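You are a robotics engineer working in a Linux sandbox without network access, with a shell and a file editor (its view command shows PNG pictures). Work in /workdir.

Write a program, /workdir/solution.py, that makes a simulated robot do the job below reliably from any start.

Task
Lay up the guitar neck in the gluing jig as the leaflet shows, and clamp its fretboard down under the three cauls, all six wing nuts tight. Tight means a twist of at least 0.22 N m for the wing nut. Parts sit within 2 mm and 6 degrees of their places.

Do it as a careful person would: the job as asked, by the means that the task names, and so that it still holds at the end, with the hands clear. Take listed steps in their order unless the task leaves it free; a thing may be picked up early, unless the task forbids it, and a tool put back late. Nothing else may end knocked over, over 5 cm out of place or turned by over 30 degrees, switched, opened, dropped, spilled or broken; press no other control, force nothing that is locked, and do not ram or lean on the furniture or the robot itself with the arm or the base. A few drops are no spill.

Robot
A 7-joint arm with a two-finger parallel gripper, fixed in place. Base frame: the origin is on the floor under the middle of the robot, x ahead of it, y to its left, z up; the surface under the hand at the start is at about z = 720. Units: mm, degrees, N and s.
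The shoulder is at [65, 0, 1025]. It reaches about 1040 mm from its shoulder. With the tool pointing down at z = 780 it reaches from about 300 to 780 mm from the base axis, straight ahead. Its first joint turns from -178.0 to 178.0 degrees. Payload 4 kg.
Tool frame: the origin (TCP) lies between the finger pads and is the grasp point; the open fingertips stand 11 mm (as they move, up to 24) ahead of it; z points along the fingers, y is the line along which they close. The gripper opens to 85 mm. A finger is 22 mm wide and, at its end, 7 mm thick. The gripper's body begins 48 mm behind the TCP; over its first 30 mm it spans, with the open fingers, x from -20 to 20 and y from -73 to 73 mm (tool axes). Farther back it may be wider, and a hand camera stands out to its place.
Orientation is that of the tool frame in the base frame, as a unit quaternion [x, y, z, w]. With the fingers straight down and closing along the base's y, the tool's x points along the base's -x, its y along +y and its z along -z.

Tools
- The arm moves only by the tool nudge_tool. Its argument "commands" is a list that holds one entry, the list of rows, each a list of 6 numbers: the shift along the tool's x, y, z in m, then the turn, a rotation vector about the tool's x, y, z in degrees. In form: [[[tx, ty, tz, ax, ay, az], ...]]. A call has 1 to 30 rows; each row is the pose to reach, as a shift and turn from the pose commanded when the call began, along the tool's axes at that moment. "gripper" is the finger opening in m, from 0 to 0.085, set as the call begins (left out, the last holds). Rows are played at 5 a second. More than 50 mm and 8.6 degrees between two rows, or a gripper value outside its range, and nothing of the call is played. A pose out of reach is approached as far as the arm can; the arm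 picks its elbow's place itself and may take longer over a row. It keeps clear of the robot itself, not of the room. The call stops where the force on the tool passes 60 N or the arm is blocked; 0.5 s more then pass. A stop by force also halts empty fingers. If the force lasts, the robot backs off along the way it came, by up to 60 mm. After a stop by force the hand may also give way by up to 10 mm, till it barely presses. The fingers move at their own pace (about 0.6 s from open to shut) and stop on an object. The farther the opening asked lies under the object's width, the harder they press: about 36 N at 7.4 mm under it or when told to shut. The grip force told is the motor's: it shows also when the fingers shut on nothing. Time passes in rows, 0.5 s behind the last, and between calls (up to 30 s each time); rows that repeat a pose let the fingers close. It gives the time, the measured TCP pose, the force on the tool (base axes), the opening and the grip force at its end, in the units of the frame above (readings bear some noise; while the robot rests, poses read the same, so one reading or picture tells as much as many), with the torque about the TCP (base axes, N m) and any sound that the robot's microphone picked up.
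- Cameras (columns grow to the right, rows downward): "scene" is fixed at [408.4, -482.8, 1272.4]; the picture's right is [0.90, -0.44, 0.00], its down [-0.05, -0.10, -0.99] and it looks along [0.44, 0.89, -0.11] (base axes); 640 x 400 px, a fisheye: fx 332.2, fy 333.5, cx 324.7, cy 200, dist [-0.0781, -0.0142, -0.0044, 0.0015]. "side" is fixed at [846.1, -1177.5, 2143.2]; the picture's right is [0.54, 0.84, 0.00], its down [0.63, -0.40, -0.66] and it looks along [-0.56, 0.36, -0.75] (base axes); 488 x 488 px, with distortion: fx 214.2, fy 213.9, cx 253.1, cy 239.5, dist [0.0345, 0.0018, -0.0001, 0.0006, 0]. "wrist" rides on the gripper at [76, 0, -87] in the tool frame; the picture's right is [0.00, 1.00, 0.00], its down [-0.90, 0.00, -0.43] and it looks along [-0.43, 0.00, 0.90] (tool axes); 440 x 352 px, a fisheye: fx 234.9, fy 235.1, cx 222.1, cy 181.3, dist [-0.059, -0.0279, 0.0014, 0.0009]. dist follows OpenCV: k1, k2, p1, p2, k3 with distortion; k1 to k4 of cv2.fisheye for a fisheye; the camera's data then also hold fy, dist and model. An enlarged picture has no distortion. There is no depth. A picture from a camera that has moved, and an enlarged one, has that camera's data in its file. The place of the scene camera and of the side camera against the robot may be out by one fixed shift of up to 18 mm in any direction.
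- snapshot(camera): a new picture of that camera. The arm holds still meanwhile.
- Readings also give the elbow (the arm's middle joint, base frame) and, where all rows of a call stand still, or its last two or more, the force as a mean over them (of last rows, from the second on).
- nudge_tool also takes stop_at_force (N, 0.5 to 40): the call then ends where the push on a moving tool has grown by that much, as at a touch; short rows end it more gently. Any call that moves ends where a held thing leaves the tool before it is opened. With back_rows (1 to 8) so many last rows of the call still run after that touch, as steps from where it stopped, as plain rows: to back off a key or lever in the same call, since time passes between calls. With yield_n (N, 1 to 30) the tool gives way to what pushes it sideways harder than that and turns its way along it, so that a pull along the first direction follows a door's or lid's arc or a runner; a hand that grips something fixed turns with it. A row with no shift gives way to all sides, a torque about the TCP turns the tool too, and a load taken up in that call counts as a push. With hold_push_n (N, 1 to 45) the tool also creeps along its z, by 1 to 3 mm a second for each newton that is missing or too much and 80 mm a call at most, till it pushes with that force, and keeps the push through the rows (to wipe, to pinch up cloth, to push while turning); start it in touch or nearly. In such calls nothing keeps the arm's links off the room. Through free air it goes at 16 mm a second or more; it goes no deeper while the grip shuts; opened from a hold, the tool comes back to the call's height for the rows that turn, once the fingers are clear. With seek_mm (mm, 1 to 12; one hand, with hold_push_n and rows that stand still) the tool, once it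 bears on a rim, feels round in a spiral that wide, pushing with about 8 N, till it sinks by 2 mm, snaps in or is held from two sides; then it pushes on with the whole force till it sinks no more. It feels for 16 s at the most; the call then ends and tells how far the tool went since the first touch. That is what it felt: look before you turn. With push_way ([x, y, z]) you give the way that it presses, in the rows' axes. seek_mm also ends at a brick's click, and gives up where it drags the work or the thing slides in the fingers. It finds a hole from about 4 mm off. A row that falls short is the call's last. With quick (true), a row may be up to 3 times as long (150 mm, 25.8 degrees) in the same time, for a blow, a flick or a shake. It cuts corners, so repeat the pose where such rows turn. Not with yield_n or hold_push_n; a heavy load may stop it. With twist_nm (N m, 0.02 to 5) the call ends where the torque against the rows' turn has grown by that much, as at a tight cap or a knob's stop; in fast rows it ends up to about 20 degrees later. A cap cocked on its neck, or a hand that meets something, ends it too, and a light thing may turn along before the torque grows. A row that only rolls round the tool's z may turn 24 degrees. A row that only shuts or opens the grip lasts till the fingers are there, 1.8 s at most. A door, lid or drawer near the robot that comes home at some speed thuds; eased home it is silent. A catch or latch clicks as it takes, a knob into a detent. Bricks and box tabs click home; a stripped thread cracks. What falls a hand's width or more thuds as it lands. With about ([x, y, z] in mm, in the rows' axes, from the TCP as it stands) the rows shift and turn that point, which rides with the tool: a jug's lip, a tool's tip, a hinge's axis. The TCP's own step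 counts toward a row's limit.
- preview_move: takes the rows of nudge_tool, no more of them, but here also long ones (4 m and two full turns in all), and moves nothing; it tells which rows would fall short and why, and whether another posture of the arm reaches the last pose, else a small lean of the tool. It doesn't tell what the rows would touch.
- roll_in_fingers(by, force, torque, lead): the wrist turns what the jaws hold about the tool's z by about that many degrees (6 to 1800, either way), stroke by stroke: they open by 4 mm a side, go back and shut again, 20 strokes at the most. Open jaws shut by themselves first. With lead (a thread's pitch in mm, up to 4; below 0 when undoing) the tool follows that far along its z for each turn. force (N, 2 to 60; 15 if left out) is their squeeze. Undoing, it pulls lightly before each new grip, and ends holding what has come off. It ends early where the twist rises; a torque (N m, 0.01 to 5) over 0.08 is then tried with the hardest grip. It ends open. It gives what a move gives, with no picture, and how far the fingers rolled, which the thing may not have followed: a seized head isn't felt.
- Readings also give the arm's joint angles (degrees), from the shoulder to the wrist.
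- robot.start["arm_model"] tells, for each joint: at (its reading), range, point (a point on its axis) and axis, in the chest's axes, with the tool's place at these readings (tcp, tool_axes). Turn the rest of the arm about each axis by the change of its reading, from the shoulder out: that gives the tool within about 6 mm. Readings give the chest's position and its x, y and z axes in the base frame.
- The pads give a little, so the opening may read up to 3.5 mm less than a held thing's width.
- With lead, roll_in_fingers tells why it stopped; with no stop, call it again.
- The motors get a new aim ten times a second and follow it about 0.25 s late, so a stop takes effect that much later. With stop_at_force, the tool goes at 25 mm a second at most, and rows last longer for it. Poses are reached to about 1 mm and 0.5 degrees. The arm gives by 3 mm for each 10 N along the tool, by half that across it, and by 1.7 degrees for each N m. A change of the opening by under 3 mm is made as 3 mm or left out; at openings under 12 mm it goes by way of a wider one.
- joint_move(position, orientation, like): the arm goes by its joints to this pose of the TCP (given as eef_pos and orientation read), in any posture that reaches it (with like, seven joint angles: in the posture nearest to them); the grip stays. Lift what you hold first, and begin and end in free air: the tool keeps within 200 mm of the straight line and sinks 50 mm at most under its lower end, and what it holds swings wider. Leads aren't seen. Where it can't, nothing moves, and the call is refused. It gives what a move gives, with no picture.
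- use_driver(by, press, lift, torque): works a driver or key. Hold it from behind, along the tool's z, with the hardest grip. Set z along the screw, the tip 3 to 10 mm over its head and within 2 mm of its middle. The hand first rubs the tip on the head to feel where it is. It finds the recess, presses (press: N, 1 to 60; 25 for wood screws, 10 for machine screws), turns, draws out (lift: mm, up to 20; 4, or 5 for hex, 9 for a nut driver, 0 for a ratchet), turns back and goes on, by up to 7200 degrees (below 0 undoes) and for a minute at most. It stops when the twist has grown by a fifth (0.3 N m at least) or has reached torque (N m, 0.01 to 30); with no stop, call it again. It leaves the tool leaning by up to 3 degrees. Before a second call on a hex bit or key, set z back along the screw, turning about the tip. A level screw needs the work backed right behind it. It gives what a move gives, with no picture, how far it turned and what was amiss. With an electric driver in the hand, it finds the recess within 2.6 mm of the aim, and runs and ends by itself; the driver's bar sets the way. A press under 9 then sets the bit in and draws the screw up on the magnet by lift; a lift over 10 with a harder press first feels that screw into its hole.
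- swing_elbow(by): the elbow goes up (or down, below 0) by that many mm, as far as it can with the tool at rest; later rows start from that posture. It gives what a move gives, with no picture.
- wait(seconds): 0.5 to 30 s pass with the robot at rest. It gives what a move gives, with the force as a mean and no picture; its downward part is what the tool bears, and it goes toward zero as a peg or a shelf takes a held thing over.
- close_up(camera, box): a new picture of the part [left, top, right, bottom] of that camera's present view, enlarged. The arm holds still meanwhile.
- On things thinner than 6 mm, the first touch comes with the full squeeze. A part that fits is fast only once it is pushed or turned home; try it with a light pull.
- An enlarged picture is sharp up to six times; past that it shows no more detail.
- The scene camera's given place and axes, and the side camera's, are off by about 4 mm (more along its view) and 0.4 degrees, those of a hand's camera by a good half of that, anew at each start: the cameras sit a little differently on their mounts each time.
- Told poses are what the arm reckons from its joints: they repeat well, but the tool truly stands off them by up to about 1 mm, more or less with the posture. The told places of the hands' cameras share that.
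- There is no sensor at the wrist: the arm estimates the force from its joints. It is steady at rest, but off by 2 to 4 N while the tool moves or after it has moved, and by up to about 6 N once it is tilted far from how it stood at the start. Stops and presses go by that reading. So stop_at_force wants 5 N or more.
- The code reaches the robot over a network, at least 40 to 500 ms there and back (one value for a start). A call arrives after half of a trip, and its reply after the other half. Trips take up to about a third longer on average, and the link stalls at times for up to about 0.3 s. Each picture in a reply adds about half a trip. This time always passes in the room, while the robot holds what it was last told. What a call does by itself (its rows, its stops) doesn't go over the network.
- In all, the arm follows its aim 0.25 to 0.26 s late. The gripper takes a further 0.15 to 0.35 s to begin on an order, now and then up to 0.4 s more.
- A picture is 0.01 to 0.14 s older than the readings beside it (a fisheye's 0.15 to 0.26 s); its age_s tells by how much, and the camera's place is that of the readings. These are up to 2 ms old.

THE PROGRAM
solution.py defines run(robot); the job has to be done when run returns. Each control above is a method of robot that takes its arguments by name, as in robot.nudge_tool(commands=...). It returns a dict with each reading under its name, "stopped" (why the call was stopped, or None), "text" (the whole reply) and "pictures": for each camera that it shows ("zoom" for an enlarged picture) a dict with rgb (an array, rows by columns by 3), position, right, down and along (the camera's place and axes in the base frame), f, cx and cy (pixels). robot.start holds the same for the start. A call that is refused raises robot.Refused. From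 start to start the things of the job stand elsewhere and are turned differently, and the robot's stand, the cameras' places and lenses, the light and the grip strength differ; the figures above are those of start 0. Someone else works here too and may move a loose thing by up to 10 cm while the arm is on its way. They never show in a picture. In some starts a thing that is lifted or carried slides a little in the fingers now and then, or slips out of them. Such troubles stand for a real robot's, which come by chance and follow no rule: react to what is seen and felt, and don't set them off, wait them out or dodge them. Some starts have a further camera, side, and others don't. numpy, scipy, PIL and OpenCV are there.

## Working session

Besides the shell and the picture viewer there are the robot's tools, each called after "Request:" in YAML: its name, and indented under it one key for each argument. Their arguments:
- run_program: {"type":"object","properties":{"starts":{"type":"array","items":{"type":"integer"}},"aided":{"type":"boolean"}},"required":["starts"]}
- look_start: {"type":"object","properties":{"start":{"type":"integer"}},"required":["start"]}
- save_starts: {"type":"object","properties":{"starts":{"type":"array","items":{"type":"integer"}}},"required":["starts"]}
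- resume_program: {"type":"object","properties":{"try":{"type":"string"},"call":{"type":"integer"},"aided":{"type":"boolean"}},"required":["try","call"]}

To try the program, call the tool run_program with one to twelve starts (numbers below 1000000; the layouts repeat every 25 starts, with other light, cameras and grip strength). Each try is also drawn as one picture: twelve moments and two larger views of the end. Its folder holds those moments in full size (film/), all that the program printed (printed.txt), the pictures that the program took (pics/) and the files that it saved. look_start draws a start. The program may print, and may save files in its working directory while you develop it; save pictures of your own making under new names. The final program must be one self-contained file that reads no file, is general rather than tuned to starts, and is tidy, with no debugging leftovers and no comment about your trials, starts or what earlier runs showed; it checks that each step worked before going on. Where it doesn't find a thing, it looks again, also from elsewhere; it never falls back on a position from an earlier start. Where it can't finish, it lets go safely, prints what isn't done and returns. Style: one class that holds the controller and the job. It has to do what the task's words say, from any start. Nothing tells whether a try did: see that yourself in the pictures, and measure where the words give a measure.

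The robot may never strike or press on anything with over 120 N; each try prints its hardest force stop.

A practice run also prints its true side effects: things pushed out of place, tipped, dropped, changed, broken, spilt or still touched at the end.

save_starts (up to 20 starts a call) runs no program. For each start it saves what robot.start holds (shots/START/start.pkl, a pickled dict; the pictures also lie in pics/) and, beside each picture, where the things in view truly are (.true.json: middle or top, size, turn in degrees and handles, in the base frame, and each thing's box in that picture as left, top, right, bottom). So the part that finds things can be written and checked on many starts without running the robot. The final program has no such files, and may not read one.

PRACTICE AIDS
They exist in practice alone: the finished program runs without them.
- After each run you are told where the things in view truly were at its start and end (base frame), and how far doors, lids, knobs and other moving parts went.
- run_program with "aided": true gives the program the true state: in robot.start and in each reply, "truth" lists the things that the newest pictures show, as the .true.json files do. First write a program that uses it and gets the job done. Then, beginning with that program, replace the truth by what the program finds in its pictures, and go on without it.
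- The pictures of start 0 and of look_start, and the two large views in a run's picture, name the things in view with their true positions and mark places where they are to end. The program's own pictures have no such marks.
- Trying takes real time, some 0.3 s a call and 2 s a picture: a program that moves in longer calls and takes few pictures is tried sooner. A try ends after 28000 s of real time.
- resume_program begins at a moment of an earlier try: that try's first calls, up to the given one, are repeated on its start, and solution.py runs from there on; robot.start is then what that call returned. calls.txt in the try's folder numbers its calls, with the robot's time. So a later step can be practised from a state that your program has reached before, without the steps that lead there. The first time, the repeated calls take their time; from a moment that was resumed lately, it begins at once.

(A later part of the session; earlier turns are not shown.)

```bash
cd /workdir; cat src/e_parts.py src/f_plan.py
```

```text
    # ------------------------------------------------------------------ finding parts

    @property
    def placed(self):
        return [part for part in self.parts if part.placed]

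    def bare_bench(self, view):
        """The pixels of an enlarged picture that look at the bench's top, away from the jig and the leaflet."""
        picture, camera = view.picture, self.camera(view)
        height, width = view.hidden.shape
        rays = grid((np.arange(width) - picture['cx']) / picture['f'], (np.arange(height) - picture['cy']) / picture['f'], 1)
        rays = rays @ camera[:3, :3].T
        ground = camera[:3, 3] - rays * camera[2, 3] / np.minimum(rays[..., 2:], -0.01)
        return on_bench(ground, -8) & ~on_jig(ground) & ~view.hidden

    def tones(self, view):
        """Brightness, red over green and green over blue, each against the bench close by."""
        colour = view.log - self.bench_colour
        bare, field = self.bare_bench(view), np.zeros(3, np.float32)
        for allowed, darkest in ((0.16, -0.6), (0.07, -0.25), (0.05, -0.15)):
            rest = colour - field
            bench = bare & (np.linalg.norm(np.diff(rest), axis=-1) < allowed) & (rest.mean(axis=-1) > darkest)
            if bench.mean() < 0.03:
                break
            field = np.median(colour[bench], axis=0)
            if allowed < 0.1:
                weight = bench[..., None].astype(np.float32)
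                total = cv2.blur(cv2.blur(np.dstack([colour * weight, weight]), (71, 71)), (71, 71))
                field = (total[..., :3] + 0.01 * field) / (total[..., 3:] + 0.01)
        red, green, blue = np.moveaxis(colour - field, -1, 0)
        return (red + green + blue) / 3, red - green, green - blue

    def image_of(self, sort, view):
        """How much each pixel looks like a sort of part; NaN under the fingers. Clipped pixels are brighter than they read."""
        if not hasattr(view, 'tones'):
            view.tones, view.images = self.tones(view), {}
        if sort.name not in view.images:
            light, red, yellow = view.tones
            clipped = ramp(np.exp(view.log[..., 0]) - 8, 235, 254)
            image = likeness(sort, light + 0.15 * clipped, red, yellow)
            if sort is NUT:
                image = self.with_glints(view, image)
            view.images[sort.name] = np.where(view.hidden, np.nan, image).astype(np.float32)
        return view.images[sort.name]

    def with_glints(self, view, brass):
        """Brass that mirrors a lamp shows nearly white: adds the bright patches close to its yellow."""
        light, red, _ = view.tones
        scale = view.picture['f'] / self.camera(view)[2, 3]
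        near = ndimage.distance_transform_edt(brass < 0.6) < 17 * scale
        glint = near * ramp(light + red, 0.08, 0.2) * ramp(np.exp(view.log[..., 0]), 210, 245)
        return cv2.morphologyEx(np.maximum(brass, glint), cv2.MORPH_CLOSE, np.ones((3, 3)))

    def from_above(self, images, views, ground):
        """Images' values on a grid of places, each from the view that sees it most steeply."""
        top, best = np.zeros(ground.shape[:2], np.float32), np.full(ground.shape[:2], np.inf)
        for image, view in zip(images, views):
            values = sample(image, self.pixels(view, ground))
            slant = np.linalg.norm(ground[..., :2] - self.camera(view)[:2, 3], axis=-1)
            better = np.isfinite(values) & (slant < best)
            top[better], best[better] = values[better], slant[better]
        return top

    def spot(self, sort, views, area, known):
        """Places in an area where a part of this sort may lie, the likeliest first."""
        long = sort.long
        step = 2.0 if long else 1.0
        ground = grid(np.arange(area[0], area[1], step), np.arange(area[2], area[3], step))
        floors = cv2.morphologyEx(height_map(self.placed), cv2.MORPH_OPEN, np.ones((20, 20)))
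        floors = np.where(on_jig(ground), height_at(floors, ground), 8 if long else 0)
        ground[..., 2] = floors + (8 if sort is NUT else sort.size[2] * 0.8)
        top = self.from_above([self.image_of(sort, view) for view in views], views, ground)
        top *= on_bench(ground, 3 if sort is CAUL else 30)
        half = int((np.linalg.norm(sort.size) / 2 + 12) / step)
        options = [(rest, yaw) for rest in sort.rests[:None if sort in (NUT, BONE) else 1] for yaw in
                   np.arange(0, 360 if sort in (BOARD, NUT) else 180, 0.75 if long else 5 if sort is CAUL else 10)]
        best, choice = np.zeros(top.shape, np.float32), np.zeros(top.shape, int)
        for index, (rest, yaw) in enumerate(options):
            pose = resting(sort, rest, 0, 0, yaw, 0)
            outlines = [(apply(pose, piece)[:, :2] / step + half) * 3 for piece in sort.pieces]
            mask = filled(outlines, (6 * half + 1,) * 2)[::3, ::3]
            template = ring_template(mask, 2 / step, 5 / step, yaw if sort in (CAUL, BONE) else None)
            score = cv2.filter2D(top, -1, template, borderType=cv2.BORDER_CONSTANT)
            choice[score > best] = index
            best = np.maximum(best, score)
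        best *= on_bench(ground, 12) * np.where(on_jig(ground), 0.7, 1)
        found = []
        for part in known:
            if part.kind in (sort, CAUL, NUT, BONE) or not on_jig(centre(part)):
                best[covers(part, ground, 7 if sort is STRIP else 2)] = 0
        while best.max() > 0.2 and len(found) < sort.count + 3:
            row, column = np.unravel_index(best.argmax(), best.shape)
            rest, yaw = options[choice[row, column]]
            pose = resting(sort, rest, *ground[row, column, :2], yaw, floors[row, column])
            found.append(SimpleNamespace(kind=sort, pose=pose, placed=False, score=best[row, column]))
            best[covers(found[-1], ground, [sort.size[0] / 2.2 if long else 8, 8])] = 0
        return found

    def fit_part(self, part, views, doubt, reaches):
        """Moves a part's pose onto its edges in pictures. Gives the share of its outline that fits."""
        sort, axes = part.kind, level_axes(part)
        pieces = shown_pieces(sort, part.pose)

        def place(change, view):
            return inverse(self.camera(view)) @ axes @ from_step(change) @ inverse(axes) @ part.pose

        sights = [(view, self.image_of(sort, view), lambda view, pose: silhouette(pieces, view, pose)) for view in views]
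        change, share = self.fit(sights, place, doubt, reaches)
        part.pose = axes @ from_step(change) @ inverse(axes) @ part.pose
        return share

    def overlap(self, part, views):
        """How well a part's outline parts its likeness from the surroundings, 1 at best."""
        scores = []
        for view in views:
            image = self.image_of(part.kind, view)
            mask = filled([self.pixels(view, apply(part.pose, piece)) for piece in shown_pieces(part.kind, part.pose)], image.shape)
            distance = ndimage.distance_transform_edt(~mask) * self.camera(view)[2, 3] / view.picture['f']
            inside, ring = image[mask], image[(distance > 0) & (distance < 3)]
            if np.isfinite(inside).sum() > 50:
                scores.append(np.nanmean(inside) - np.nanmean(ring))
        return np.mean(scores) if scores else 0.0

    def runs_on(self, part, views):
        """Whether the colour of what looks like a part goes on beyond its ends, as that of the bench's rim does."""
        def colour(xs):
            patch = apply(level_axes(part), grid(xs, [-1, 0, 1], top_of(part) - centre(part)[2]))
            return np.array([self.from_above([view.log[..., band] for view in views], views, patch).mean() for band in range(3)])

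        half, near = part.kind.size[0] / 2, np.arange(2, 5)
        head, tail = (abs(colour(sign * (half - near)) - colour(sign * (half + near))).max() for sign in (-1, 1))
        return np.sqrt(head * tail) < 0.11

    def find_ends(self, part, views):
        """Slides a long part's pose along its length until both its ends lie on the ends that show."""
        sort, half = part.kind, int(part.kind.size[0] / 2)
        core = apply(part.pose, grid(np.arange(-half - 40, half + 41), np.linspace(-0.3, 0.3, 5) * sort.size[1], sort.middle[2]))
        profile = np.nan_to_num(self.from_above([self.image_of(sort, view) - 0.4 for view in views], views, core)).mean(axis=0)
        match = np.convolve(profile, np.ones(2 * half + 1), 'valid')
        part.pose = part.pose @ move(x=match.argmax() - 40)

    def shows_cork(self, caul, views):
        """Whether the middle of a caul's upper face is darker and browner than its ends."""
        images = [(light - red - yellow).astype(np.float32) for light, red, yellow in (view.tones for view in views)]
        face = caul.pose @ move(*CAUL.middle) @ move(z=8 * caul.pose[2, 2].round())
        middle, ends = (self.from_above(images, views, apply(face, grid(xs, np.array([-8, -7, 7, 8])))).mean(axis=0)
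                        for xs in (np.arange(-29, 30), np.r_[-57:-35, 36:58]))
        return np.percentile(middle, 90) < np.median(ends) - 0.15

    def ways_to_lie(self, guess):
        sort, (x, y, _), yaw = guess.kind, centre(guess), heading(level_axes(guess)[:3, 0])
        for rest in sort.rests:
            for flip in (0, 180) if sort is NUT and rest[2, 2] < 0.9 else (0,):
                pose = resting(sort, rest, x, y, yaw + flip, bottom(guess))
                yield pose
                if sort is CAUL:
                    seat = seated(SimpleNamespace(kind=sort, pose=pose), height_map(self.placed))
                    if (apart(seat, pose) > 4).any():
                        yield seat

    def settle(self, guess, views):
        """Fits a part to close pictures from each way in which it may lie, and gives the best."""
        sort, fits = guess.kind, []
        for pose in self.ways_to_lie(guess):
            part = SimpleNamespace(kind=sort, pose=pose, placed=False)
            if sort is NUT:
                self.fit_part(part, views, [4, 4, 2, 5, 3, 10], [3, 2, 1.5])
                part.share = self.fit_part(part, views, [4, 4, 3, 10, 8, 10], [1.5, 1, 0.7, 0.6])
            else:
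                self.fit_part(part, views, [8, 3, 3, 0.01, 5 if sort is CAUL else 0.01, 3],
                              [6, 4, 2] if sort.long else [5, 3, 2] if sort is CAUL else [3, 2])
                if sort.long:
                    self.find_ends(part, views)
                part.share = self.fit_part(part, views, [2, 2, 2, 0.3, 1, 1], [1.5, 1, 0.7, 0.6])
            wrong_way_up = sort is CAUL and abs(pose[2, 2]) > 0.5 and self.shows_cork(part, views) != (pose[2, 2] < 0)
            part.score = 0 if wrong_way_up else self.overlap(part, views)
            fits.append(part)
        return max(fits, key=lambda part: part.score + part.share)

    def survey(self, shift=0.0):
        """Looks over the whole bench for the parts that are still loose."""
        places = [(x + shift, y) for y, way in ((-10, 1), (-200, -1)) for x in (290, 10, -250, -510)[::way]]
        views = [self.look((x, y, 10), 310, 330, side=90) for x, y in places]
        if self.bench_colour is None:
            self.bench_colour = np.median(np.vstack([view.log[self.bare_bench(view)][::7] for view in views]), axis=0)
        self.parts, self.doubtful, self.surveyed = self.placed, [], True
        for sort in KINDS:
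            wanted = sort.count - sum(part.kind is sort for part in self.placed)
            if wanted:
                found = self.spot(sort, views, (-660, 460, -340, 150), self.parts)
                self.parts += found[:wanted]
                self.doubtful += found[wanted:]

    def close_views(self, guess):
        sort, middle = guess.kind, centre(guess)
        if sort.long:
            side = self.outward(middle)
            across = side + wrap(heading(guess.pose[:3, 0]) + 90 - side, 180)
            ends = apply(guess.pose, [(sign * (sort.size[0] / 2 - 20), 0, sort.size[2]) for sign in (-1, 1)])
            return [self.look(end, 130, 210, across, 10 + slant, slant) for end in ends
                    for slant in (0, 22 if np.linalg.norm(apply(self.frame, end)[:2] - self.shoulder[:2]) > 520 else -22)]
        size = sort.size[0] + 45
        return [self.look(middle, size, 170 + size / 3),
                self.look(middle, size, 170 + size / 3, self.outward(middle) + 60, 25, 25)]

    def measure(self, guess):
        """The part that lies at or near a guess, from close pictures; None if it does not show."""
        sort, views = guess.kind, self.close_views(guess)
        known = [other for other in self.parts if other is not guess]
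        part = self.settle(guess, views)
        if part.share < 0.85 and not sort.long:
            area = np.repeat(centre(guess)[:2], 2) + np.array([-1, 1, -1, 1]) * (sort.size[0] / 2 + 40)
            fits = [part] + [self.settle(other, views) for other in self.spot(sort, views, area, known)[:1]]
            part = max(fits, key=lambda fit: fit.score + fit.share)
        if part.share < 0.6 or part.score < np.interp(part.share, (0.6, 0.9), (0.4, 0.2)):
            return None
        if sort is not NUT and self.runs_on(part, views):
            return None
        if sort is ROD:
            self.face_rod(part, views)
        under = [other for other in known if top_of(other) < bottom(part) + 5]
        seat = seated(part, cv2.erode(height_map(under), np.ones((5, 5))))
        sunk = apply(seat, sort.middle)[2] - centre(part)[2]
        if sunk > 11:
            return None
        if abs(sunk) < (3 if on_jig(centre(part)) else 4 if sort in (NUT, BONE) else 8 if sort.long else 11):
            part.pose = seat
            self.fit_part(part, views, [1, 1, 0.01, 0.01, 0.01, 1], [1, 0.6])
        self.parts = known + [part]
        return part

    def face_rod(self, rod, views):
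        """Turns a rod's pose so that its brass block is at its -x end."""
        brass = []
        for sign in (-1, 1):
            beyond = apply(rod.pose, grid(sign * np.arange(204, 217), np.arange(-3, 4), ROD.middle[2]))
            images = [(view.tones[0] + view.tones[1] + view.tones[2]).astype(np.float32) for view in views]
            brass.append(self.from_above(images, views, beyond).mean())
        if brass[1] > brass[0]:
            rod.pose = rod.pose @ move(*ROD.middle) @ turn(*180 * rod.pose[2, :3].round()) @ move(*-ROD.middle)

    def locate(self, sort):
        """The loose part of a sort that lies on the jig, or else is easiest to take, measured from close by."""
        for attempt, shift in enumerate((0, 0, 45, -45)):
            if attempt or not self.surveyed:
                self.survey(shift)
            loose = [part for part in self.parts if part.kind is sort and not part.placed]
            loose.sort(key=lambda part: min([grasp.cost for grasp in self.free_grasps(part)], default=99)
                       - 50 * on_jig(apply(part.pose, sort.corners)).any())
            for guess in loose + [part for part in self.doubtful if part.kind is sort] if attempt else loose[:1]:
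                part = self.measure(guess)
                if part:
                    return part
        raise Trouble(f'no {sort.name} was found')

    # ------------------------------------------------------------------ planning

    def obstacles(self, part):
        return widened(height_map([other for other in self.parts if other is not part]))

    def working_strain(self, pose):
        """The strain at a pose that the hand comes down to from the height at which it travels."""
        return max(self.strain(pose), self.strain(move(z=TRAVEL_Z - pose[2, 3]) @ pose) - 0.04)

    def lifts(self, pose, width, opening, obstacles):
        """For each margin, how far a hand at a pose has to be raised to be clear of everything."""
        points = apply(pose, hand_points(round(width), round(opening)))
        headroom = np.clip(points[:, 2] - points[:, 2].min() - 15, 0, 5)
        return np.maximum((height_at(obstacles, points) - points[:, 2] + headroom).max(axis=1), 0)

    def free_grasps(self, part, closings=(0,)):
        """The grasps that hold and for which there is room, with the opening to come in by, the cheapest first."""
        obstacles, free = self.obstacles(part), []
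        for grasp in grasp_poses(part, closings):
            strain, options = self.working_strain(grasp.pose) + 2 * self.has_failed(grasp.pose), []
            for room, tightness in ((14, 0), (8, 0.4), (5, 1.2)) if strain <= 1 else ():
                lifts = self.lifts(grasp.pose, grasp.width, grasp.width + room, obstacles)
                for lift, index in zip(*np.unique(lifts, return_index=True)):
                    if lift < part.kind.size[2] - 2:
                        width, depth = pinch(part, move(z=lift) @ grasp.pose, grasp.width)
                        if depth > 2.1:
                            options.append((tightness + MARGIN_COSTS[index] + 2 / depth + lift / 10, room, lift, width))
                if not lifts[0]:
                    break
            if options:
                cost, room, lift, width = min(options)
                grasp.pose, grasp.opening = move(z=lift) @ grasp.pose, grasp.width + room
                grasp.square &= width > grasp.width - 2
                grasp.width, grasp.cost = width, grasp.cost + cost + strain ** 2
                free.append(grasp)
        return sorted(free, key=lambda grasp: grasp.cost)

    def plan(self, part, options, goals, slack):
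        """The cheapest of some grasps with one of some goals for the part; None if no pair will do.

        The slack is how far above its goal the part may be let go.
        """
        obstacles, best = self.obstacles(part), None
        for grasp in options:
            if best and grasp.cost >= best.cost:
                break
            poses = np.array(goals).reshape(-1, 4, 4) @ inverse(part.pose) @ grasp.pose
            for goal, pose in zip(goals, poses):
                if pose[2, 2] < -0.45 and (strain := self.working_strain(pose)) <= 1:
                    lifts = self.lifts(pose, grasp.width, grasp.width + 9, obstacles)
                    cost = np.where(lifts <= slack + 0.1, MARGIN_COSTS + lifts / 10, np.inf).min()
                    cost += grasp.cost + strain ** 2 + 1 + pose[2, 2] + 5 * (1 - goal[2, 2]) * (goal[2, 2] > 0.8)
                    if cost < (best.cost if best else np.inf):
                        way = self.way(grasp.pose, pose, 45.0)
                        cost += len(way) / 50
                        if cost < (best.cost if best else np.inf) and max(map(self.strain, way)) < 1.05:
                            best = SimpleNamespace(grasp=grasp, goal=goal, cost=cost)
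        return best

    def plan_upright(self, part):
        """A plan that stands a part on a spare place.

        A wing nut rights itself from a small tilt. An overturned caul is tipped over an edge, onto its next face.
        A bar that lies flat is pinched by a rolled hand: a strip swings upright between the pads, the rod is rolled on.
        """
        sort, rests = part.kind, [np.eye(4)]
        square = [grasp for grasp in self.free_grasps(part, (0, 90) if sort is BONE else (0,)) if grasp.square]
        if sort is NUT and not upright(part):
            rests += [turn(y=20), turn(y=30)]
        if sort is CAUL and not upright(part):
            roll = heading(part.pose[2, [2, 1]])
            rests = [turn(x=roll - np.sign(roll) * (60 if abs(roll) > 135 else 54))]
        if sort.long and not upright(part):
            square = [grasp for grasp in square if abs(grasp.pose[2, 1]) > 0.5]
            rests = [turn(x=half + sign * (50 if sort is STRIP else 22)) for half in (0, 180) for sign in (-1, 1)]
        return self.plan(part, square, [pose for rest in rests for pose in self.spare_places(part, rest)], 5.0)

    def plan_aside(self, part, limit):
        """A plan that stands a part on a spare place. Where that costs more than a limit, it is only laid there."""
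        sort, plan = part.kind, self.plan_upright(part)
        if plan and plan.cost < limit:
            return plan
        options = self.free_grasps(part, range(0, 180, 15) if sort in (NUT, BONE) else (0,))
        as_it_lies = turn(*to_step(inverse(level_axes(part)) @ part.pose)[3:])
        rest = ON_WING_TIPS if sort is NUT and not upright(part) else as_it_lies
        home, places, costs = part.pose, self.spare_places(part, rest)[:24], []
        for part.pose in places:
            onward = self.plan_upright(part)
            costs.append(onward.cost if onward else 99)
        part.pose = home
        places = [pose for pose, cost in zip(places, costs) if cost < min(costs) + 0.7]
        shifted = [resting(sort, as_it_lies, *apply(pose, sort.middle)[:2], heading((pose @ inverse(rest))[:3, 0]), 0)
                   for pose in places if not sort.long]
        for grasps, goals in (([grasp for grasp in options if grasp.square], places), (options, shifted)):
            other = self.plan(part, grasps, goals, 4.0)
            if other and (not plan or other.cost + 1.5 < plan.cost):
                return other
        return plan or self.plan(part, options, self.spare_places(part, as_it_lies), 4.0)

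    def spare_places(self, part, rest):
        """Free places that the arm reaches with ease, as poses in a given rest: on the bench, or on the rack for a long part."""
        heights, poses = self.obstacles(part)[0], []
        places, floor = product((-75, -125, -25), (-170, -130, -190), range(0, 360, 30)), 0
        if part.kind.long:
            rack = [(-147.5, 0), (-113.5, 0), (-154, 0), (-178, -10.5), (-178, 10.5)]
            places, floor = [(-75, y, yaw + flip) for y, yaw in rack for flip in (0, 180)], RACK_TOP + 1.5
        for x, y, yaw in places:
            pose = resting(part.kind, rest, x, y, yaw, floor)
            if height_at(heights, apply(pose, part.kind.skin * (1 if floor else [1.3, 1.3, 1]))).max() <= floor:
                poses.append(pose)
        return poses

    def plan_push(self, part):
        """The poses between which the shut fingertips push a part into the open; None if there is no way."""
        heights = height_map([other for other in self.parts if other is not part])
        others, everything = widened(heights), self.obstacles(None)
        room = ndimage.distance_transform_edt(heights < bottom(part) + 3)
        skin, middle = apply(part.pose, part.kind.skin), np.r_[centre(part)[:2], bottom(part) + 2]

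        def hindrance(step):
            rubs = np.mean([height_at(heights, skin + step * share) > skin[:, 2] + 1 for share in np.linspace(0.1, 1, 9)])
            return 40 * rubs - min(height_at(room, middle + step), 45) / 10

        steps = [step for step in np.c_[circle(0, 0, 45, 24), np.zeros(24)] if on_bench(middle + step, -45)]
        plans = []
        for step, side, lean in product(steps, range(0, 360, 30), (0, 15)):
            poses = [fingertip_pose(middle + step * share, side, lean) for share in np.arange(6, -13, -1) / 10]
            lifts = np.maximum.accumulate([self.lifts(pose, 0, 0, others)[2] for pose in poses])
            for pose, lift in zip(poses[8:], lifts[8:]):
                start, over, end = (move(z=lift) @ stop for stop in (pose, poses[6], poses[0]))
                if not self.lifts(start, 0, 0, everything)[2]:
                    purchase, strain = self.lifts(over, 0, 0, everything)[3], max(map(self.working_strain, (start, end)))
                    if purchase > 3 and strain <= 1:
                        plans.append((hindrance(step) + 15 / purchase + strain, start, end))
                    break
        return min(plans, key=lambda plan: plan[0])[1:] if plans else None
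```

```bash
cd /workdir; cat src/g_handle.py src/h_job.py
```

```text
    # ------------------------------------------------------------------ handling parts

    def lower(self, goal, pace=8.0, guard=18.0):
        """Moves the hand to a goal at which it may press lightly. Gives how far short of it the hand stays."""
        self.line(goal, pace, rest=2, touching=True, stop_at_force=guard)
        return self.tool[2, 3] - goal[2, 3]

    def rise(self, height):
        goal = move(z=height) @ self.aim
        if self.line(goal, 12.0) and ('left the tool' not in self.reply['stopped'] or self.line(goal, 12.0)):
            raise Trouble('the hand was held back as it rose')

    def feel(self, x, y, height, depth=4.0, drag=0.0):
        """The height at which the shut fingertips touch, at a place where about a height is expected.

        With a drag, they then move that far along the jig while they press.
        """
        poses = [fingertip_pose((x, y, height), side, lean) for lean in (0, 10, 20, 30)
                 for side in ((90, -90) if not lean else (self.outward((x, y)), 90))]
        pose = min(poses, key=lambda pose: max(self.working_strain(pose), 0.8))
        self.travel(move(z=16) @ pose, gripper=0.0)
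        self.lower(move(z=-depth) @ pose, 4.0)
        touched = apply(self.tool, FINGERTIPS)[:, 2].min()
        if drag:
            self.line(move(x=drag) @ self.aim, 2.0, touching=True, stop_at_force=15)
        self.rise(20)
        return touched

    def holds(self):
        sort, width = self.held.part.kind, self.held.width
        narrowest = min(width, sort.size[1]) if sort.long else width
        return max(narrowest - 4.5, 0.7) < self.gap < width + 2

    def take(self, part, grasp):
        """Takes a part by a grasp, after a last look at it, and lifts it."""
        sort, grip = part.kind, inverse(grasp.pose) @ part.pose
        back = grasp.pose[2, :3] * [32, 0, 32]
        self.travel(grasp.pose @ move(*back), gripper=grasp.opening / 1000)
        target = apply(grasp.pose, (0, 0, 20)) if sort.long else centre(part)
        share = self.fit_part(part, [self.shoot(target, min(sort.size[0], 100) + 35)], [1, 1, 0.01, 0.01, 0.01, 0.3 if sort.long else 1], [2, 1, 0.6])
        if share < (0.4 if sort is NUT else 0.68):
            raise self.failure(grasp.pose, f'the {sort.name} is no longer where it was')
        pose = part.pose @ inverse(grip)
        if sort is NUT and not upright(part):
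            if self.lower(move(z=-2.5) @ pose, 6.0) > 5:
                raise self.failure(pose, f'the fingers did not get down beside the {sort.name}')
            pose = move(z=self.tool[2, 3] - pose[2, 3] + 0.3) @ pose
            self.play([pose] * 2, touching=True)
        elif self.line(pose, 8.0, rest=2, stop_at_force=12) or abs(self.tool[2, 3] - pose[2, 3]) > 1.5:
            raise self.failure(pose, f'the fingers did not get down beside the {sort.name}')
        self.set_fingers(max(grasp.width - 10, 0) if grasp.square else 0)
        shift = inverse(self.tool)[:3, :3] @ (pose[:3, 3] - self.tool[:3, 3])
        self.held = SimpleNamespace(part=part, grip=move(shift[0], 0, shift[2]) @ grip, home=pose,
                                    width=grasp.width if grasp.square else max(self.gap, 2))
        if not self.holds() or np.linalg.norm(shift) > 6:
            self.held = None
            raise self.failure(pose, f'the fingers did not shut on the {sort.name}')
        self.astray = True
        self.rise(25)
        if self.tool[2, 3] < pose[2, 3] + 18:
            self.held = None
            raise self.failure(pose, f'the {sort.name} is caught')

    def carry(self, pose):
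        """Brings the part in the hand to a pose."""
        self.travel(pose @ inverse(self.held.grip))
        if not self.holds():
            raise Trouble(f'the {self.held.part.kind.name} has slipped out')

    def let_go(self, pose):
        """Opens the hand on a part that now has a pose, and goes up."""
        self.held.part.pose = pose
        sideways = abs(self.aim[2, 1]) > 0.5
        self.set_fingers(min(self.gap + (4 if sideways else 12), 85))
        self.held = None
        if sideways:
            self.line(self.aim @ move(z=-20), 3.0)
        self.rise(35)

    def set_down(self, pose):
        self.carry(move(z=20) @ pose)
        self.lower(move(z=-2.5) @ pose @ inverse(self.held.grip), 3.0)
        self.play([move(z=self.tool[2, 3] - self.aim[2, 3]) @ self.aim] * 2, touching=True)
        self.let_go(pose)

    def press_flat(self, nut):
        """Presses down both wings of a nut that has rolled over, till it lies on their tips. Tells whether there was room."""
        obstacles, along = self.obstacles(nut), heading(nut.pose[:3, 1])
        for lean, side in product((0, 20, -20, 30, -30), (90, -90)):
            x, y, _ = apply(nut.pose, (0, 0, 16 if lean else 25))
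            pose = fingertip_pose((x, y, bottom(nut) + 2.5), along + side, lean)
            if self.working_strain(pose) <= 1 and not self.lifts(pose, FORK, FORK, obstacles)[2]:
                self.travel(move(z=30) @ pose, gripper=FORK / 1000)
                self.lower(pose, 4.0)
                self.rise(25)
                return True
        return False

    def clear_out(self, part, limit):
        """Brings a part that lies badly to where it lies better. Where it is hard to take, it is pushed into the open."""
        plan = self.plan_aside(part, limit)
        push = not part.kind.long and (not plan or plan.grasp.cost > 5) and self.plan_push(part)
        if push:
            start, end = push
            self.travel(move(z=25) @ start, gripper=0.0)
            if self.lower(start, 4.0, 10.0) < 1.5 and not self.line(end, 4.0, touching=True, stop_at_force=15):
                part.pose = move(*0.6 * (end - start)[:3, 3]) @ part.pose
            self.rise(25)
        elif plan:
            self.take(part, plan.grasp)
            self.set_down(plan.goal)
        else:
            raise Trouble(f'the hand has no room to take the {part.kind.name}')

    def fetch(self, sort, goals, slack=0.0):
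        """Takes a part of a sort in such a way that it can go to one of the goals, and gives that goal.

        A part that lies badly for that is first stood on a spare place, or else just moved there.
        """
        part, pressed = self.locate(sort), False
        for moved in range(7):
            if upright(part):
                options = [grasp for grasp in self.free_grasps(part)
                           if grasp.square and not grasp.closing and not (sort is NUT and grasp.offset)]
                plan = self.plan(part, options, goals, slack)
                if plan and (plan.cost < 4.5 or moved):
                    self.take(part, plan.grasp)
                    return plan.goal
            pressed = sort is NUT and rolled(part) and not pressed and self.press_flat(part)
            if not pressed:
                self.clear_out(part, 4.5 + moved)
            part = self.measure(part) or self.locate(sort)
        raise Trouble(f'the {sort.name} does not come to lie well')

    # ------------------------------------------------------------------ the steps of the job

    def press_part(self, poses):
        """Plays poses of the part in the hand, which may touch. Gives the pose at which it ends."""
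        if self.run_rows([pose @ inverse(self.held.grip) for pose in poses + poses[-1:]], touching=True, stop_at_force=25):
            raise Trouble(f'the {self.held.part.kind.name} met something')
        return self.tool @ self.held.grip

    def finish(self, goal):
        """Lets go of a part in its place, and gives the part."""
        part = self.held.part
        part.placed, self.astray = True, False
        self.let_go(goal)
        return part

    def left_at(self, sort, goal):
        """The part that an earlier try has laid at a goal, or that has slipped from the fingers into it."""
        if not self.surveyed:
            self.survey()
        for part in self.parts if self.astray else self.placed:
            along, across, _ = abs(apply(inverse(goal), centre(part)) - sort.middle)
            askew = abs(wrap(heading((inverse(goal) @ part.pose)[:3, 0]), 180))
            if part.kind is sort and along < sort.size[0] / 30 + 4 and across < 5 and askew < 12:
                part.pose, part.placed, self.astray = goal, True, False
                return part
        return None

    def reject(self, part):
        part.placed = False
        raise Trouble(f'the {part.kind.name} does not sit in its place')

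    def check_top(self, part, places, top):
        """Feels whether a part's top is as low as it should be."""
        for x, y in places:
            height = self.feel(x, y, top)
            print('   feel', round(height, 1))
            if abs(height - top) > 1.3:
                self.reject(part)

    def lay_bar(self, sort, x, y):
        """Lays a bar in its channel. Where one end has stayed on the neck's top, the fingertips stroke it home."""
        seat = move(x, y, NECK_TOP - sort.size[2])
        bar = self.left_at(sort, seat) or self.dip_into_channel(sort, seat)
        for _ in range(3):
            head, middle, heel = (self.feel(x + along, y, NECK_TOP) - NECK_TOP for along in (-175, 0, 175))
            print('   feel', round(head, 1), round(middle, 1), round(heel, 1))
            if max(head, middle, heel) < 1.3:
                return
            if min(head, heel) > 2.5:
                break
            way = np.sign(head - heel)
            self.feel(x - 175 * way, y, NECK_TOP + max(head, heel), drag=12 * way)
        self.reject(bar)

    def dip_into_channel(self, sort, seat):
        """Dips a bar's heel end into its channel, slides it to the channel's end and lays it down."""
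        goal = self.fetch(sort, [seat] if sort is ROD else [seat, seat @ turn(z=180)], sort.bite + 1)
        heel = seat @ move(x=sort.size[0] / 2)
        lever = heel[0, 3] - apply(goal @ inverse(self.held.grip), (0, 0, 20))[0]
        shares = np.linspace(0, 1, 27)

        def dipped(along, across, up, pitch=3.0, yaw=0.0):
            return move(along, across, up) @ heel @ turn(y=pitch, z=yaw) @ inverse(heel) @ goal

        def find_end(up):
            """Where the heel end is held back as it slides along; None if it jams early or meets nothing."""
            for along in (4, 8):
                reached = self.press_part([dipped(step, 0, up) for step in np.arange(along - 8, along + 1, 2)])
                end = (reached @ inverse(dipped(0, 0, up)) @ heel)[0, 3] - heel[0, 3]
                print('   along', along, round(end, 2))
                if end < -2.5:
                    break
                if along - end > 1.5:
                    return end
            self.press_part([dipped(step, 0, up) for step in (4, -1, -6)])
            return None

        self.carry(dipped(-6, 0, 13))
        for sway, up in ((1.5, 4), (3.0, 0), (3.0, -4)):
            self.press_part([dipped(-6, sway * np.sin(3 * np.pi * share), up + 4 - 4 * share) for share in shares])
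            if (end := find_end(up)) is not None:
                break
        else:
            raise Trouble(f'the {sort.name} did not find its channel')
        bite = sort.size[2] - apply(inverse(self.held.grip), FINGERTIPS)[:, 2].min()
        last = np.degrees((bite + 0.3 - (up - 1)) / lever)
        self.press_part([dipped(end - 1.2, 0, up - min(3 * share, 1), 3 + (last - 3) * share, 0.2 * np.sin(4 * np.pi * share))
                         for share in shares])
        print('   short', round(self.tool[2, 3] - self.aim[2, 3], 2), 'bite', round(bite, 1), 'pitch', round(last, 1))
        if self.tool[2, 3] - self.aim[2, 3] > 2.2:
            raise Trouble(f'the {sort.name} did not go down into its channel')
        return self.finish(goal)

    def work_in(self, goal, entry, end, offsets):
        """Lowers the part in the hand through an entry to an end, both heights over its goal.

        Where it rests on the entry, it tries the next of some offsets: x, y and a turn about z.
        """
        for x, y, yaw in offsets:
            pose = move(x, y) @ goal @ turn(z=yaw)
            height = self.press_part([move(z=up) @ pose for up in (entry + 1.5, entry + 1.5, entry - 1, entry - 3.5)])[2, 3] - goal[2, 3]
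            if height > entry - 2: print('   poke', x, y, yaw, round(height, 2))
            if height < entry - 2:
                self.lower(move(z=end - 3) @ pose @ inverse(self.held.grip), 3.0, 12)
                height = (self.tool @ self.held.grip)[2, 3] - goal[2, 3]
                if abs(height - end) > 0.8: print('   down', round(height, 2))
                if height < end + max(1.2, (entry - end) / 4):
                    return
            self.line(move(z=entry + 1.5) @ pose @ inverse(self.held.grip), 5.0, rest=0, touching=True)
        raise Trouble(f'the {self.held.part.kind.name} does not go into its place')

    def put_in(self, sort, goals, entry, end, offsets):
        """Fetches a part and works it into its place, at any of some goals, unless it is there already."""
        part = self.left_at(sort, goals[0])
        if not part:
            goal = self.fetch(sort, goals, 2.5 * end)
            self.carry(move(z=entry + 9) @ goal)
            self.work_in(goal, entry, end, offsets)
            part = self.finish(goal)
        return part

    def lay_board(self):
        board = self.put_in(BOARD, [move(7.95, 0, NECK_TOP)], 4, 0, search(1.1, 2.4, 0.3))
        self.check_top(board, [(-195, 0), (210, 0)], BOARD_TOP)

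    def stand_bone(self):
        goals = [move(-224.8, 0, 36.5) @ turn(z=yaw) for yaw in (90, -90)]
        bone = self.put_in(BONE, goals, 9.5, 2, [(x, 0, 0) for x in (0, -0.7, 0.7, -1.4, 1.4, -2.1, 2.1)])
        self.check_top(bone, [(-227, 0)], 48.7)
        self.square_up(bone)

    def check_bone(self):
        """The bone nut stands loose, and a part that falls may knock it aside: looks, and sets it right if so."""
        for bone in [part for part in self.placed if part.kind is BONE]:
            views, seen = [self.look(centre(bone), 110, 210)], SimpleNamespace(kind=BONE, pose=bone.pose)
            self.find_ends(seen, views)
            share = self.fit_part(seen, views, [1, 1, 0.01, 0.01, 0.01, 1], [2, 1, 0.6])
            print('   bone', round(share, 2), (centre(seen) - centre(bone)).round(2))
            if share > 0.7 and (apart(seen.pose, bone.pose) < (1.7, 4)).all():
                return
        self.stand_bone()

    def square_up(self, bone):
        """Brings the bone nut's ends flush with the fretboard's sides, by shutting the fingers on both."""
        place = (centre(bone)[0] - 2, 0, HEAD_TOP + 1.3 - tip_length(0) + tip_length(44))
        poses = [fingertip_pose(place, side, lean) for lean in (0, 10, -10, 20, -20) for side in (0, 180)]
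        pose = min(poses, key=lambda pose: max(self.working_strain(pose), 0.8))
        self.travel(move(z=20) @ pose, gripper=0.068)
        if self.lower(pose, guard=10.0) < 1.5:
            self.set_fingers(41)
        flush = abs(self.gap - 44) < 1.5 and abs(self.tool[2, 3] - pose[2, 3]) < 2
        print('   squared', self.gap, self.reply['grip_force'], (self.tool - pose)[:3, 3].round(1))
        self.set_fingers(self.gap + 10)
        self.rise(25)
        if not flush:
            self.reject(bone)

    def lay_caul(self, x):
        goals = [move(x, 0, BOARD_TOP) @ turn(z=yaw) for yaw in (90, -90)]
        caul = self.put_in(CAUL, goals, STUD_TOP - BOARD_TOP, 0, search(1.8, 4, 2.0))
        self.check_top(caul, [(x, 0)], CAUL_TOP)
```

```bash
cd /workdir; cat src/i_nuts.py src/j_work.py; cat dev/harness.py dev/exp_a.py dev/exp_i.py dev/exp_h.py dev/mkstate.py dev/t51.py
```

```text
    # ------------------------------------------------------------------ the wing nuts

    def nut_on(self, stud):
        return next((part for part in self.placed if part.kind is NUT and np.allclose(part.pose[:2, 3], stud)), None)

    def over_stud(self, stud, height, opening):
        """The hand on a stud's axis, leaning as far as its reach asks, with the fingertips' middle at a height."""
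        for lean in range(0, 33, 2):
            pose = move(*stud, height + 5) @ tool_pose((0, 0, 0), self.outward(stud), lean) @ move(z=5 - tip_length(opening))
            if self.working_strain(pose) < 0.93:
                break
        return pose

    def wing_roll(self, nut):
        """The hand's roll at which a nut's wings lie between the fingers, with the most room to turn on."""
        roll = self.outward(nut.pose[:2, 3]) - heading(nut.pose[:3, 1])
        return (roll + ROLL_LIMIT) % 180 - ROLL_LIMIT

    def straddle(self, nut):
        """Sets the fingers astride a nut's wings. Gives the hand's pose without its roll, and that roll."""
        stud = nut.pose[:2, 3]
        base = self.over_stud(stud, nut.pose[2, 3] + 2, FORK)
        droop = np.hypot(11, FORK / 2 + 7.5) * np.linalg.norm(base[:2, 2])
        base = self.over_stud(stud, max(nut.pose[2, 3] + 2, CAUL_TOP + 2.5 + droop), FORK)
        over = move(z=nut.pose[2, 3] + 24 + droop - apply(base, (0, 0, tip_length(FORK)))[2]) @ base
        for _ in range(3):
            roll = self.wing_roll(nut)
            if np.linalg.norm((self.aim - base)[:3, 3]) < 5 and abs(self.gap - FORK) < 10:
                last = to_step(inverse(base) @ self.aim)[5] - 8
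                swing = [over @ turn(z=angle) for angle in np.linspace(last, roll, int(abs(last - roll) / 22) + 2)]
                poses = path(self.aim, base @ turn(z=last)) + path(base @ turn(z=last), swing[0], 14) + swing
            else:
                self.travel(over @ turn(z=roll), gripper=FORK / 1000)
                poses = [over @ turn(z=roll)]
            self.run_rows(poses + path(poses[-1], base @ turn(z=roll), 8) + [base @ turn(z=roll)], gripper=FORK / 1000)
            if np.linalg.norm((self.tool - base)[:3, 3]) < 3:
                return base, roll
            print('   not astride', to_step(inverse(base) @ self.tool).round(1))
            self.rise(25)
            nut.pose = nut.pose @ turn(z=60)
        raise Trouble('the fingers did not get astride a wing nut')

    def stroke(self, nut, angle, twist, pace):
        """Turns a nut on by an angle at most. Gives how far it went, and whether the twist ended the stroke."""
        base, first = self.straddle(nut)
        last = min(first + fork_play(FORK) + angle, ROLL_LIMIT)
        rolls = np.r_[np.linspace(first, last, min(int((last - first) / pace) + 2, 29))[1:], last]
        stopped = self.play([base @ turn(z=roll) for roll in rolls], touching=True, twist_nm=twist)
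        reached = to_step(inverse(base) @ self.tool)
        turned = reached[5] - first - fork_play(self.gap)
        nut.pose = move(z=-turned * PITCH / 360) @ nut.pose @ turn(z=-turned)
        if stopped or np.linalg.norm(reached[:3]) > 3: print('   stroke', round(turned), stopped, self.reply['ft_torque'][2], self.gap, self.reply['grip_force'], reached[:3].round(1), round(nut.pose[2, 3], 1))
        if np.linalg.norm(reached[:3]) > 8:
            raise Trouble('the fingers slid off a wing nut')
        return turned, stopped and 'torque' in self.reply['stopped']

    def leave_nut(self):
        self.line(self.aim @ turn(z=-8), touching=True)
        self.rise(25)

    def run_down(self, nut, angle):
        """Turns a nut by an angle, or until it seats."""
        while angle > 5:
            turned, seated = self.stroke(nut, angle, RUNNING_TWIST, 22.0)
            angle = 0 if seated else angle - max(turned, 10)
        self.leave_nut()

    def feel_nut(self, nut):
        """The height of a nut's foot, from a touch on the tops of its wings."""
        stud, roll = nut.pose[:2, 3], wrap(self.wing_roll(nut) + 90, 180)
        pose = self.over_stud(stud, nut.pose[2, 3] + 20, 23) @ turn(z=roll)
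        self.travel(move(z=16) @ pose, gripper=0.023)
        self.lower(move(z=-4) @ pose, 4.0)
        tips = self.tool @ move(z=tip_length(23))
        peaks = apply(nut.pose, [(0, -15.4, 0), (0, 15.4, 0)])[:, :2]
        touched = tips[2, 3] - ((peaks - tips[:2, 3]) @ tips[:2, 2] / tips[2, 2]).max()
        missed = self.tool[2, 3] - self.aim[2, 3] < 1.2
        self.rise(20)
        print('   nut height', round(touched - 20, 1), 'reckoned', round(nut.pose[2, 3], 1), 'lean', round(np.degrees(np.arccos(-pose[2, 2]))), 'MISSED' * int(missed))
        return None if missed else touched - 20

    def fit_nut(self, stud):
        """Sets a wing nut on a stud and runs it down to just over the caul."""
        nut = self.nut_on(stud)
        if not nut:
            goal = self.fetch(NUT, [move(*stud, THREAD_TOP) @ turn(z=yaw) for yaw in range(0, 360, 15)])
            self.carry(move(z=16) @ goal)
            self.work_in(goal, STUD_TOP - THREAD_TOP, 0, search(1.4, 4))
            nut = self.finish(goal)
        angle = max(nut.pose[2, 3] - CAUL_TOP - 2, 0) / PITCH * 360
        self.run_down(nut, angle + (90 - self.wing_roll(nut) - angle) % 180)
        height = self.feel_nut(nut)
        if height is None:
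            nut.placed = False
            raise Trouble('the wing nut is not on its stud')
        nut.pose[2, 3] = height
        if height > CAUL_TOP + 4:
            raise Trouble('the wing nut has not run down its thread')
        self.run_down(nut, (height - CAUL_TOP - 0.3) / PITCH * 360)

    def tighten(self, x):
        """Tightens a caul's two nuts by turns, until neither gives any more."""
        nuts = [self.nut_on((x, y)) for y in (-STUD_Y, STUD_Y)]
        firm = 0
        for nut in nuts * 12:
            turned, stopped = self.stroke(nut, 100, TIGHT_TWIST, 6.0)
            self.leave_nut()
            firm = firm + 1 if stopped and turned < 15 else 0
            if firm == 2 and max(abs(nut.pose[2, 3] - CAUL_TOP) for nut in nuts) < 1.8:
                return
        raise Trouble('a wing nut does not get tight on its caul')

    # ------------------------------------------------------------------ the whole job

    def measure_up(self):
        self.mount_error = np.eye(4)
        self.find_jig()
        self.measure_jig()

    def steps(self):
        """The leaflet's steps, in their order."""
        steps = [('finding the jig', self.measure_up), ('the truss rod', self.lay_bar, ROD, 5.7, 0)]
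        steps += [('a carbon strip', self.lay_bar, STRIP, 10, y) for y in (14, -14)]
        steps += [('the fretboard', self.lay_board), ('the bone nut', self.stand_bone)]
        steps += [('a caul', self.lay_caul, x) for x in CAUL_X]
        for x in CAUL_X:
            steps += [('a wing nut', self.fit_nut, (x, y)) for y in (STUD_Y, -STUD_Y)]
            steps += [('tightening a pair of wing nuts', self.tighten, x)]
        steps += [('checking a pair of wing nuts', self.tighten, x) for x in CAUL_X]
        return steps + [('checking the bone nut', self.check_bone)]

    def put_back(self):
        """Sets the part in the hand down where it came from, or failing that, right under the hand."""
        try:
            self.rise(40)
            self.set_down(self.held.home @ self.held.grip)
        except Trouble:
            if self.held:
                self.lower(move(z=-self.aim[2, 3]) @ self.aim, guard=10.0)

    def get_clear(self):
        """Empties the hand and raises it."""
        if self.held and self.holds():
            self.put_back()
        self.held = None
        if self.tool[2, 3] < TRAVEL_Z - 10:
            self.set_fingers(min(self.gap + 10, 85))
            self.line(move(z=40) @ self.aim, 12.0)

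    def attempt(self, step, *arguments):
        """Tries a step until it works. Tells whether it did."""
        self.failed = []
        for attempt in range(ATTEMPTS):
            try:
                if attempt:
                    self.get_clear()
                step(*arguments)
                return True
            except (Trouble, self.robot.Refused) as trouble:
                print(f'Trouble: {trouble}.')
                self.surveyed = False
        return False

    def withdraw(self):
        self.get_clear()
        self.travel(self.lookout(self.outward((0, 0))), gripper=0.085)

    def work(self):
        steps = self.steps()
        while steps and self.attempt(*steps[0][1:]):
            steps.pop(0)
        self.attempt(self.withdraw)
        if steps:
            print('Not done: ' + ', '.join(name for name, *_ in steps) + '.')
        else:
            print('The neck is laid up, and all six wing nuts are tight.')


def run(robot):
    NeckJob(robot).work()


# ---------------- development harness ----------------
import pickle, time, traceback, json
real_print = print; LOG = open('log.txt', 'w'); SPY = []
def print(*a, **k):
    if 'file' in k: return real_print(*a, **k)
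    real_print(*a, file=LOG, flush=True); t = ' '.join(map(str, a))
    if any(w in t for w in ('Trouble', 'FAILED', 'DONE', 'Not done', 'laid up')): real_print(f'[{SPY[0].n if SPY else 0}]', t.replace('Trouble: ', '')[:70])
def things(o):
    t = o.get('truth') or []
    return t['things'] if isinstance(t, dict) else t
class Spy:
    def __init__(s, robot):
        s.r = robot; s.start = robot.start; s.Refused = robot.Refused; s.truth = things(robot.start); s.n = 0; s.log = open('moves.txt', 'w')
    def __getattr__(s, name):
        f = getattr(s.r, name)
        def call(**kw):
            o = f(**kw); s.n += 1
            if 'truth' in o and o.get('pictures'): s.truth = things(o)
            extra = [l[:160] for l in o['text'].split('\n') if l.split(':')[0] not in ('clock','eef_pos','orientation','wrist_force','ft_torque','finger_gap','grip_force','joint angles','elbow','chest position','chest axes') and not l.startswith('joints allow') and not l.startswith('truth')]
            k = {a: (len(b[0]) if a == 'commands' else b) for a, b in kw.items()}
            if 'eef_pos' in o:
                s.clock = o['clock']; J = getattr(s, 'job', None)
                p = np.round(apply(inverse(J.frame), o['eef_pos']), 1).tolist() if J else o['eef_pos']
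                print(s.n, o['clock'], name, k, 'p', p, 'F', o['wrist_force'], 'T', o['ft_torque'], 'gap', o['finger_gap'], o['grip_force'], np.round(o['joint angles']).astype(int).tolist(), o['stopped'], extra, file=s.log, flush=True)
            else: print(s.n, name, k, file=s.log, flush=True)
            return o
        return call
def true_parts(job, truth, name=None):
    out = []
    for t in truth:
        if name is None or t['name'] == name:
            out.append((t['name'], apply(inverse(job.frame), t['centre']), wrap(t['yaw'] - heading(job.frame[:3, 0])), t['tilt']))
    return out
def record(job, spy):
    """Keeps every view, and the arguments of settle and of last looks, in rec.pkl."""
    out = open('rec.pkl', 'wb'); count = [0]
    def put(**k): pickle.dump(dict(k, call=spy.n, frame=job.frame, err=job.mount_error, bench=job.bench_colour), out); out.flush()
    shoot, settle, spot, fit_part = job.shoot, job.settle, job.spot, job.fit_part; depth = [0]
    def s(*a, **k):
        v = shoot(*a, **k); v.id = count[0]; count[0] += 1
        p = dict(v.picture); p['rgb'] = cv2.imencode('.png', p['rgb'])[1]
        put(what='view', id=v.id, picture=p, gap=job.gap, tool=job.measured, truth=spy.truth, held=job.held and (job.held.part.kind.name, job.held.grip)); return v
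    def se(guess, views):
        pose = guess.pose; depth[0] += 1; r = settle(guess, views); depth[0] -= 1
        put(what='settle', kind=guess.kind.name, pose=pose, views=[v.id for v in views], result=r.pose, share=r.share, score=r.score)
        print(f'  [{spy.n}] settle {guess.kind.name} at {centre(r).round(1)} tilt {np.degrees(np.arccos(min(r.pose[2,2],1))):.0f} share {r.share:.2f} score {r.score:.2f}'); return r
    def sp(sort, views, area, *a):
        r = spot(sort, views, area, *a); put(what='spot', kind=sort.name, views=[v.id for v in views], found=[(p.pose, p.score) for p in r]); return r
    def fp(part, views, *a):
        pose = part.pose; r = fit_part(part, views, *a)
        if not depth[0]: put(what='fit', kind=part.kind.name, pose=pose, views=[v.id for v in views], result=part.pose, share=r, args=a)
        return r
    job.shoot, job.settle, job.spot, job.fit_part = s, se, sp, fp
def dump_state(job):
    part = lambda p: dict(vars(p), kind=p.kind.name)
    held = job.held and dict(vars(job.held), part=[p is job.held.part for p in job.parts].index(True))
    return dict(frame=job.frame, mount_error=job.mount_error, bench_colour=job.bench_colour, commanded=job.commanded, mount=job.mount,
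                lens=dict(job.lens, rgb=np.zeros((352, 440, 0))), shoulder=job.shoulder, links=job.links), [part(p) for p in job.parts], held
def load_state(spy, state):
    job = NeckJob.__new__(NeckJob); job.robot = spy; vars(job).update(state[0]); byname = {k.name: k for k in KINDS}
    job.note(spy.start); job.aim_doubt = np.diag([0.3] * 3 + [0.1] * 3) ** 2; job.doubtful = []; job.failed = []; job.surveyed = True; job.astray = False
    job.parts = [SimpleNamespace(**dict(p, kind=byname[p['kind']])) for p in state[1]]
    job.held = state[2] and SimpleNamespace(**dict(state[2], part=job.parts[state[2]['part']]))
    return job
def begin(robot, state=None):
    spy = Spy(robot); job = load_state(spy, pickle.loads(__import__('base64').b64decode(state))) if state else NeckJob(spy); spy.job = job; record(job, spy)
    spy.clock = robot.start['clock']; SPY.append(spy)
    def say(t):
        print(f'== {t} call {spy.n} t={spy.clock}', flush=True); pickle.dump(dump_state(job), open(f'state{spy.n}.pkl', 'wb'))
    return spy, job, say
def watch(job, spy):
    carry=job.carry
    def c(pose):
        carry(pose); job.shoot(apply(job.tool,(10,0,20)),130); K=job.held.part.kind
        p=SimpleNamespace(kind=K,pose=job.tool@job.held.grip); c0=centre(p)
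        T=[(apply(inverse(job.frame),t['centre']),t) for t in spy.truth if t['name'].endswith(K.name)]
        if T:
            c1,t=min(T,key=lambda q:np.linalg.norm(q[0]-c0)); d=c1-c0-[0,0,0.5]+(apply(p.pose,(9,0,0))-p.pose[:3,3] if K is ROD else 0)
            tilt=t['tilt']-np.degrees(np.arccos(min(p.pose[2,2],1)))
            if abs(d).max()>2.2 or abs(tilt)>(6 if K is NUT else 2): print(f'  [{spy.n}] INHAND',K.name,d.round(1),'tilt',round(tilt))
    job.carry=c
def run(robot):
    spy, job, say = begin(robot); watch(job, spy); attempt = job.attempt
    def a(step, *args):
        ok = attempt(step, *args); say(step.__name__); return ok
    job.attempt = a
    try:
        job.work()
        for x in (-170, 170): job.look((x, 0, 60), 260, 300)
        print('FINAL', [(t['name'][:8], apply(inverse(job.frame), t['centre']).round(1).tolist(), t['tilt']) for t in spy.truth])
    except Exception: traceback.print_exc(file=__import__('sys').stdout)
def run(robot):
    global ATTEMPTS; ATTEMPTS = 2
    spy, job, say = begin(robot); attempt = job.attempt
    def a(step, *args):
        ok = attempt(step, *args); say(step.__name__); return ok
    job.attempt = a; steps = job.steps(); job.steps = lambda: steps[:9]
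    try: job.work()
    except Exception: traceback.print_exc(file=__import__('sys').stdout)
def run(robot):
    spy, job, say = begin(robot, STATE); job.reset_aim(); measure = job.measure
    def m(guess):
        r = measure(guess)
        print('DONE', [(apply(inverse(job.frame), t['centre']).round().astype(int).tolist(), t['tilt']) for t in spy.truth if guess.kind.name in t['name']], r and upright(r)); return r
    job.measure = m
    global ATTEMPTS; ATTEMPTS = 3
    try:
        for sort, (x, y, z, yaw), seat in ((ROD, (0, -6, 56, 5), (5.7, 0)),):
            goals = [move(x, y, z) @ turn(z=yaw + f) @ turn(x=r) for f in (0, 180) for r in (44, -44, 39, -39)]
            goal = job.fetch(sort, goals, 6); job.carry(goal); job.let_go(goal); job.surveyed = False
            print('DONE', job.attempt(job.lay_bar, sort, *seat)); say('bar')
    except Exception: traceback.print_exc(file=__import__('sys').stdout)
import sys,glob,base64
d=glob.glob(f'/workdir/runs/{sys.argv[1]}*')[0]
open('/workdir/dev/state.py','w').write('STATE = %r\n'%base64.b64encode(open(f'{d}/state{sys.argv[2]}.pkl','rb').read()))
# re-run settle + acceptance on recorded close views with the present code
from off import *
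import os
from multiprocessing import Pool
TN={'truss rod':ROD,'carbon strip':STRIP,'slotted fretboard':BOARD,'bone nut':BONE,'cork-faced caul':CAUL,'wing nut':NUT}
SORTS=[BYNAME[k] for k in sys.argv[1].split(',')]; PRE=sys.argv[2].split(',')
def one(run):
    R=Rec(run); out=[]; seen=set()
    for i in R.of('settle'):
        j=R.at(i); sort=BYNAME[i['kind']]
        if sort not in SORTS: continue
        key=(sort.name,tuple((centre(SimpleNamespace(kind=sort,pose=i['result']))[:2]/8).round()),round(i['score']*12))
        if key in seen: continue
        seen.add(key); V=[R.view(k) for k in i['views']]; j.parts=[]
        p=j.settle(SimpleNamespace(kind=sort,pose=i['pose']),V)
        T=[apply(inverse(j.frame),t['centre']) for k in i['views'] for t in R.V[k]['truth'] if TN.get(t['name']) is sort]
        d=min((centre(p)-t for t in T),key=lambda d:np.linalg.norm(d[:2])) if T else np.ones(3)*99
        ok=p.share>=0.6 and p.score>=np.interp(p.share,(0.6,0.9),(0.4,0.2)) and (sort is NUT or not j.runs_on(p,V))
        out.append((sort.name,np.linalg.norm(d[:2])<(14 if sort is ROD else 6),ok,round(float(p.score),2),round(p.share,2),'was',round(float(i['score']),2),round(i['share'],2),run,i['call'],d.round(1),centre(p).round(),'tilt',round(np.degrees(np.arccos(min(p.pose[2,2],1))))))
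    return out
runs=sorted(r for r in os.listdir('/workdir/runs') if r[:3] in PRE and os.path.exists(f'/workdir/runs/{r}/rec.pkl') and r!='049_start21')
with Pool(2) as P: res=sum(P.map(one,runs),[])
for k in SORTS:
    A=[r for r in res if r[0]==k.name and r[1]]; print(k.name,len(A),'true,',sum(r[2] for r in A),'accepted; xy err max',max(np.linalg.norm(r[10][:2]) for r in A if r[2]).round(1),'z err',np.percentile([r[10][2] for r in A if r[2]],[0,10,50,90,100]))
    for o in sorted(A,key=lambda r:r[3]+r[4])[:6]: print('  ',*o[2:])
    for o in [r for r in res if r[0]==k.name and not r[1] and r[2]][:8]: print('  FALSE',*o[2:])
```

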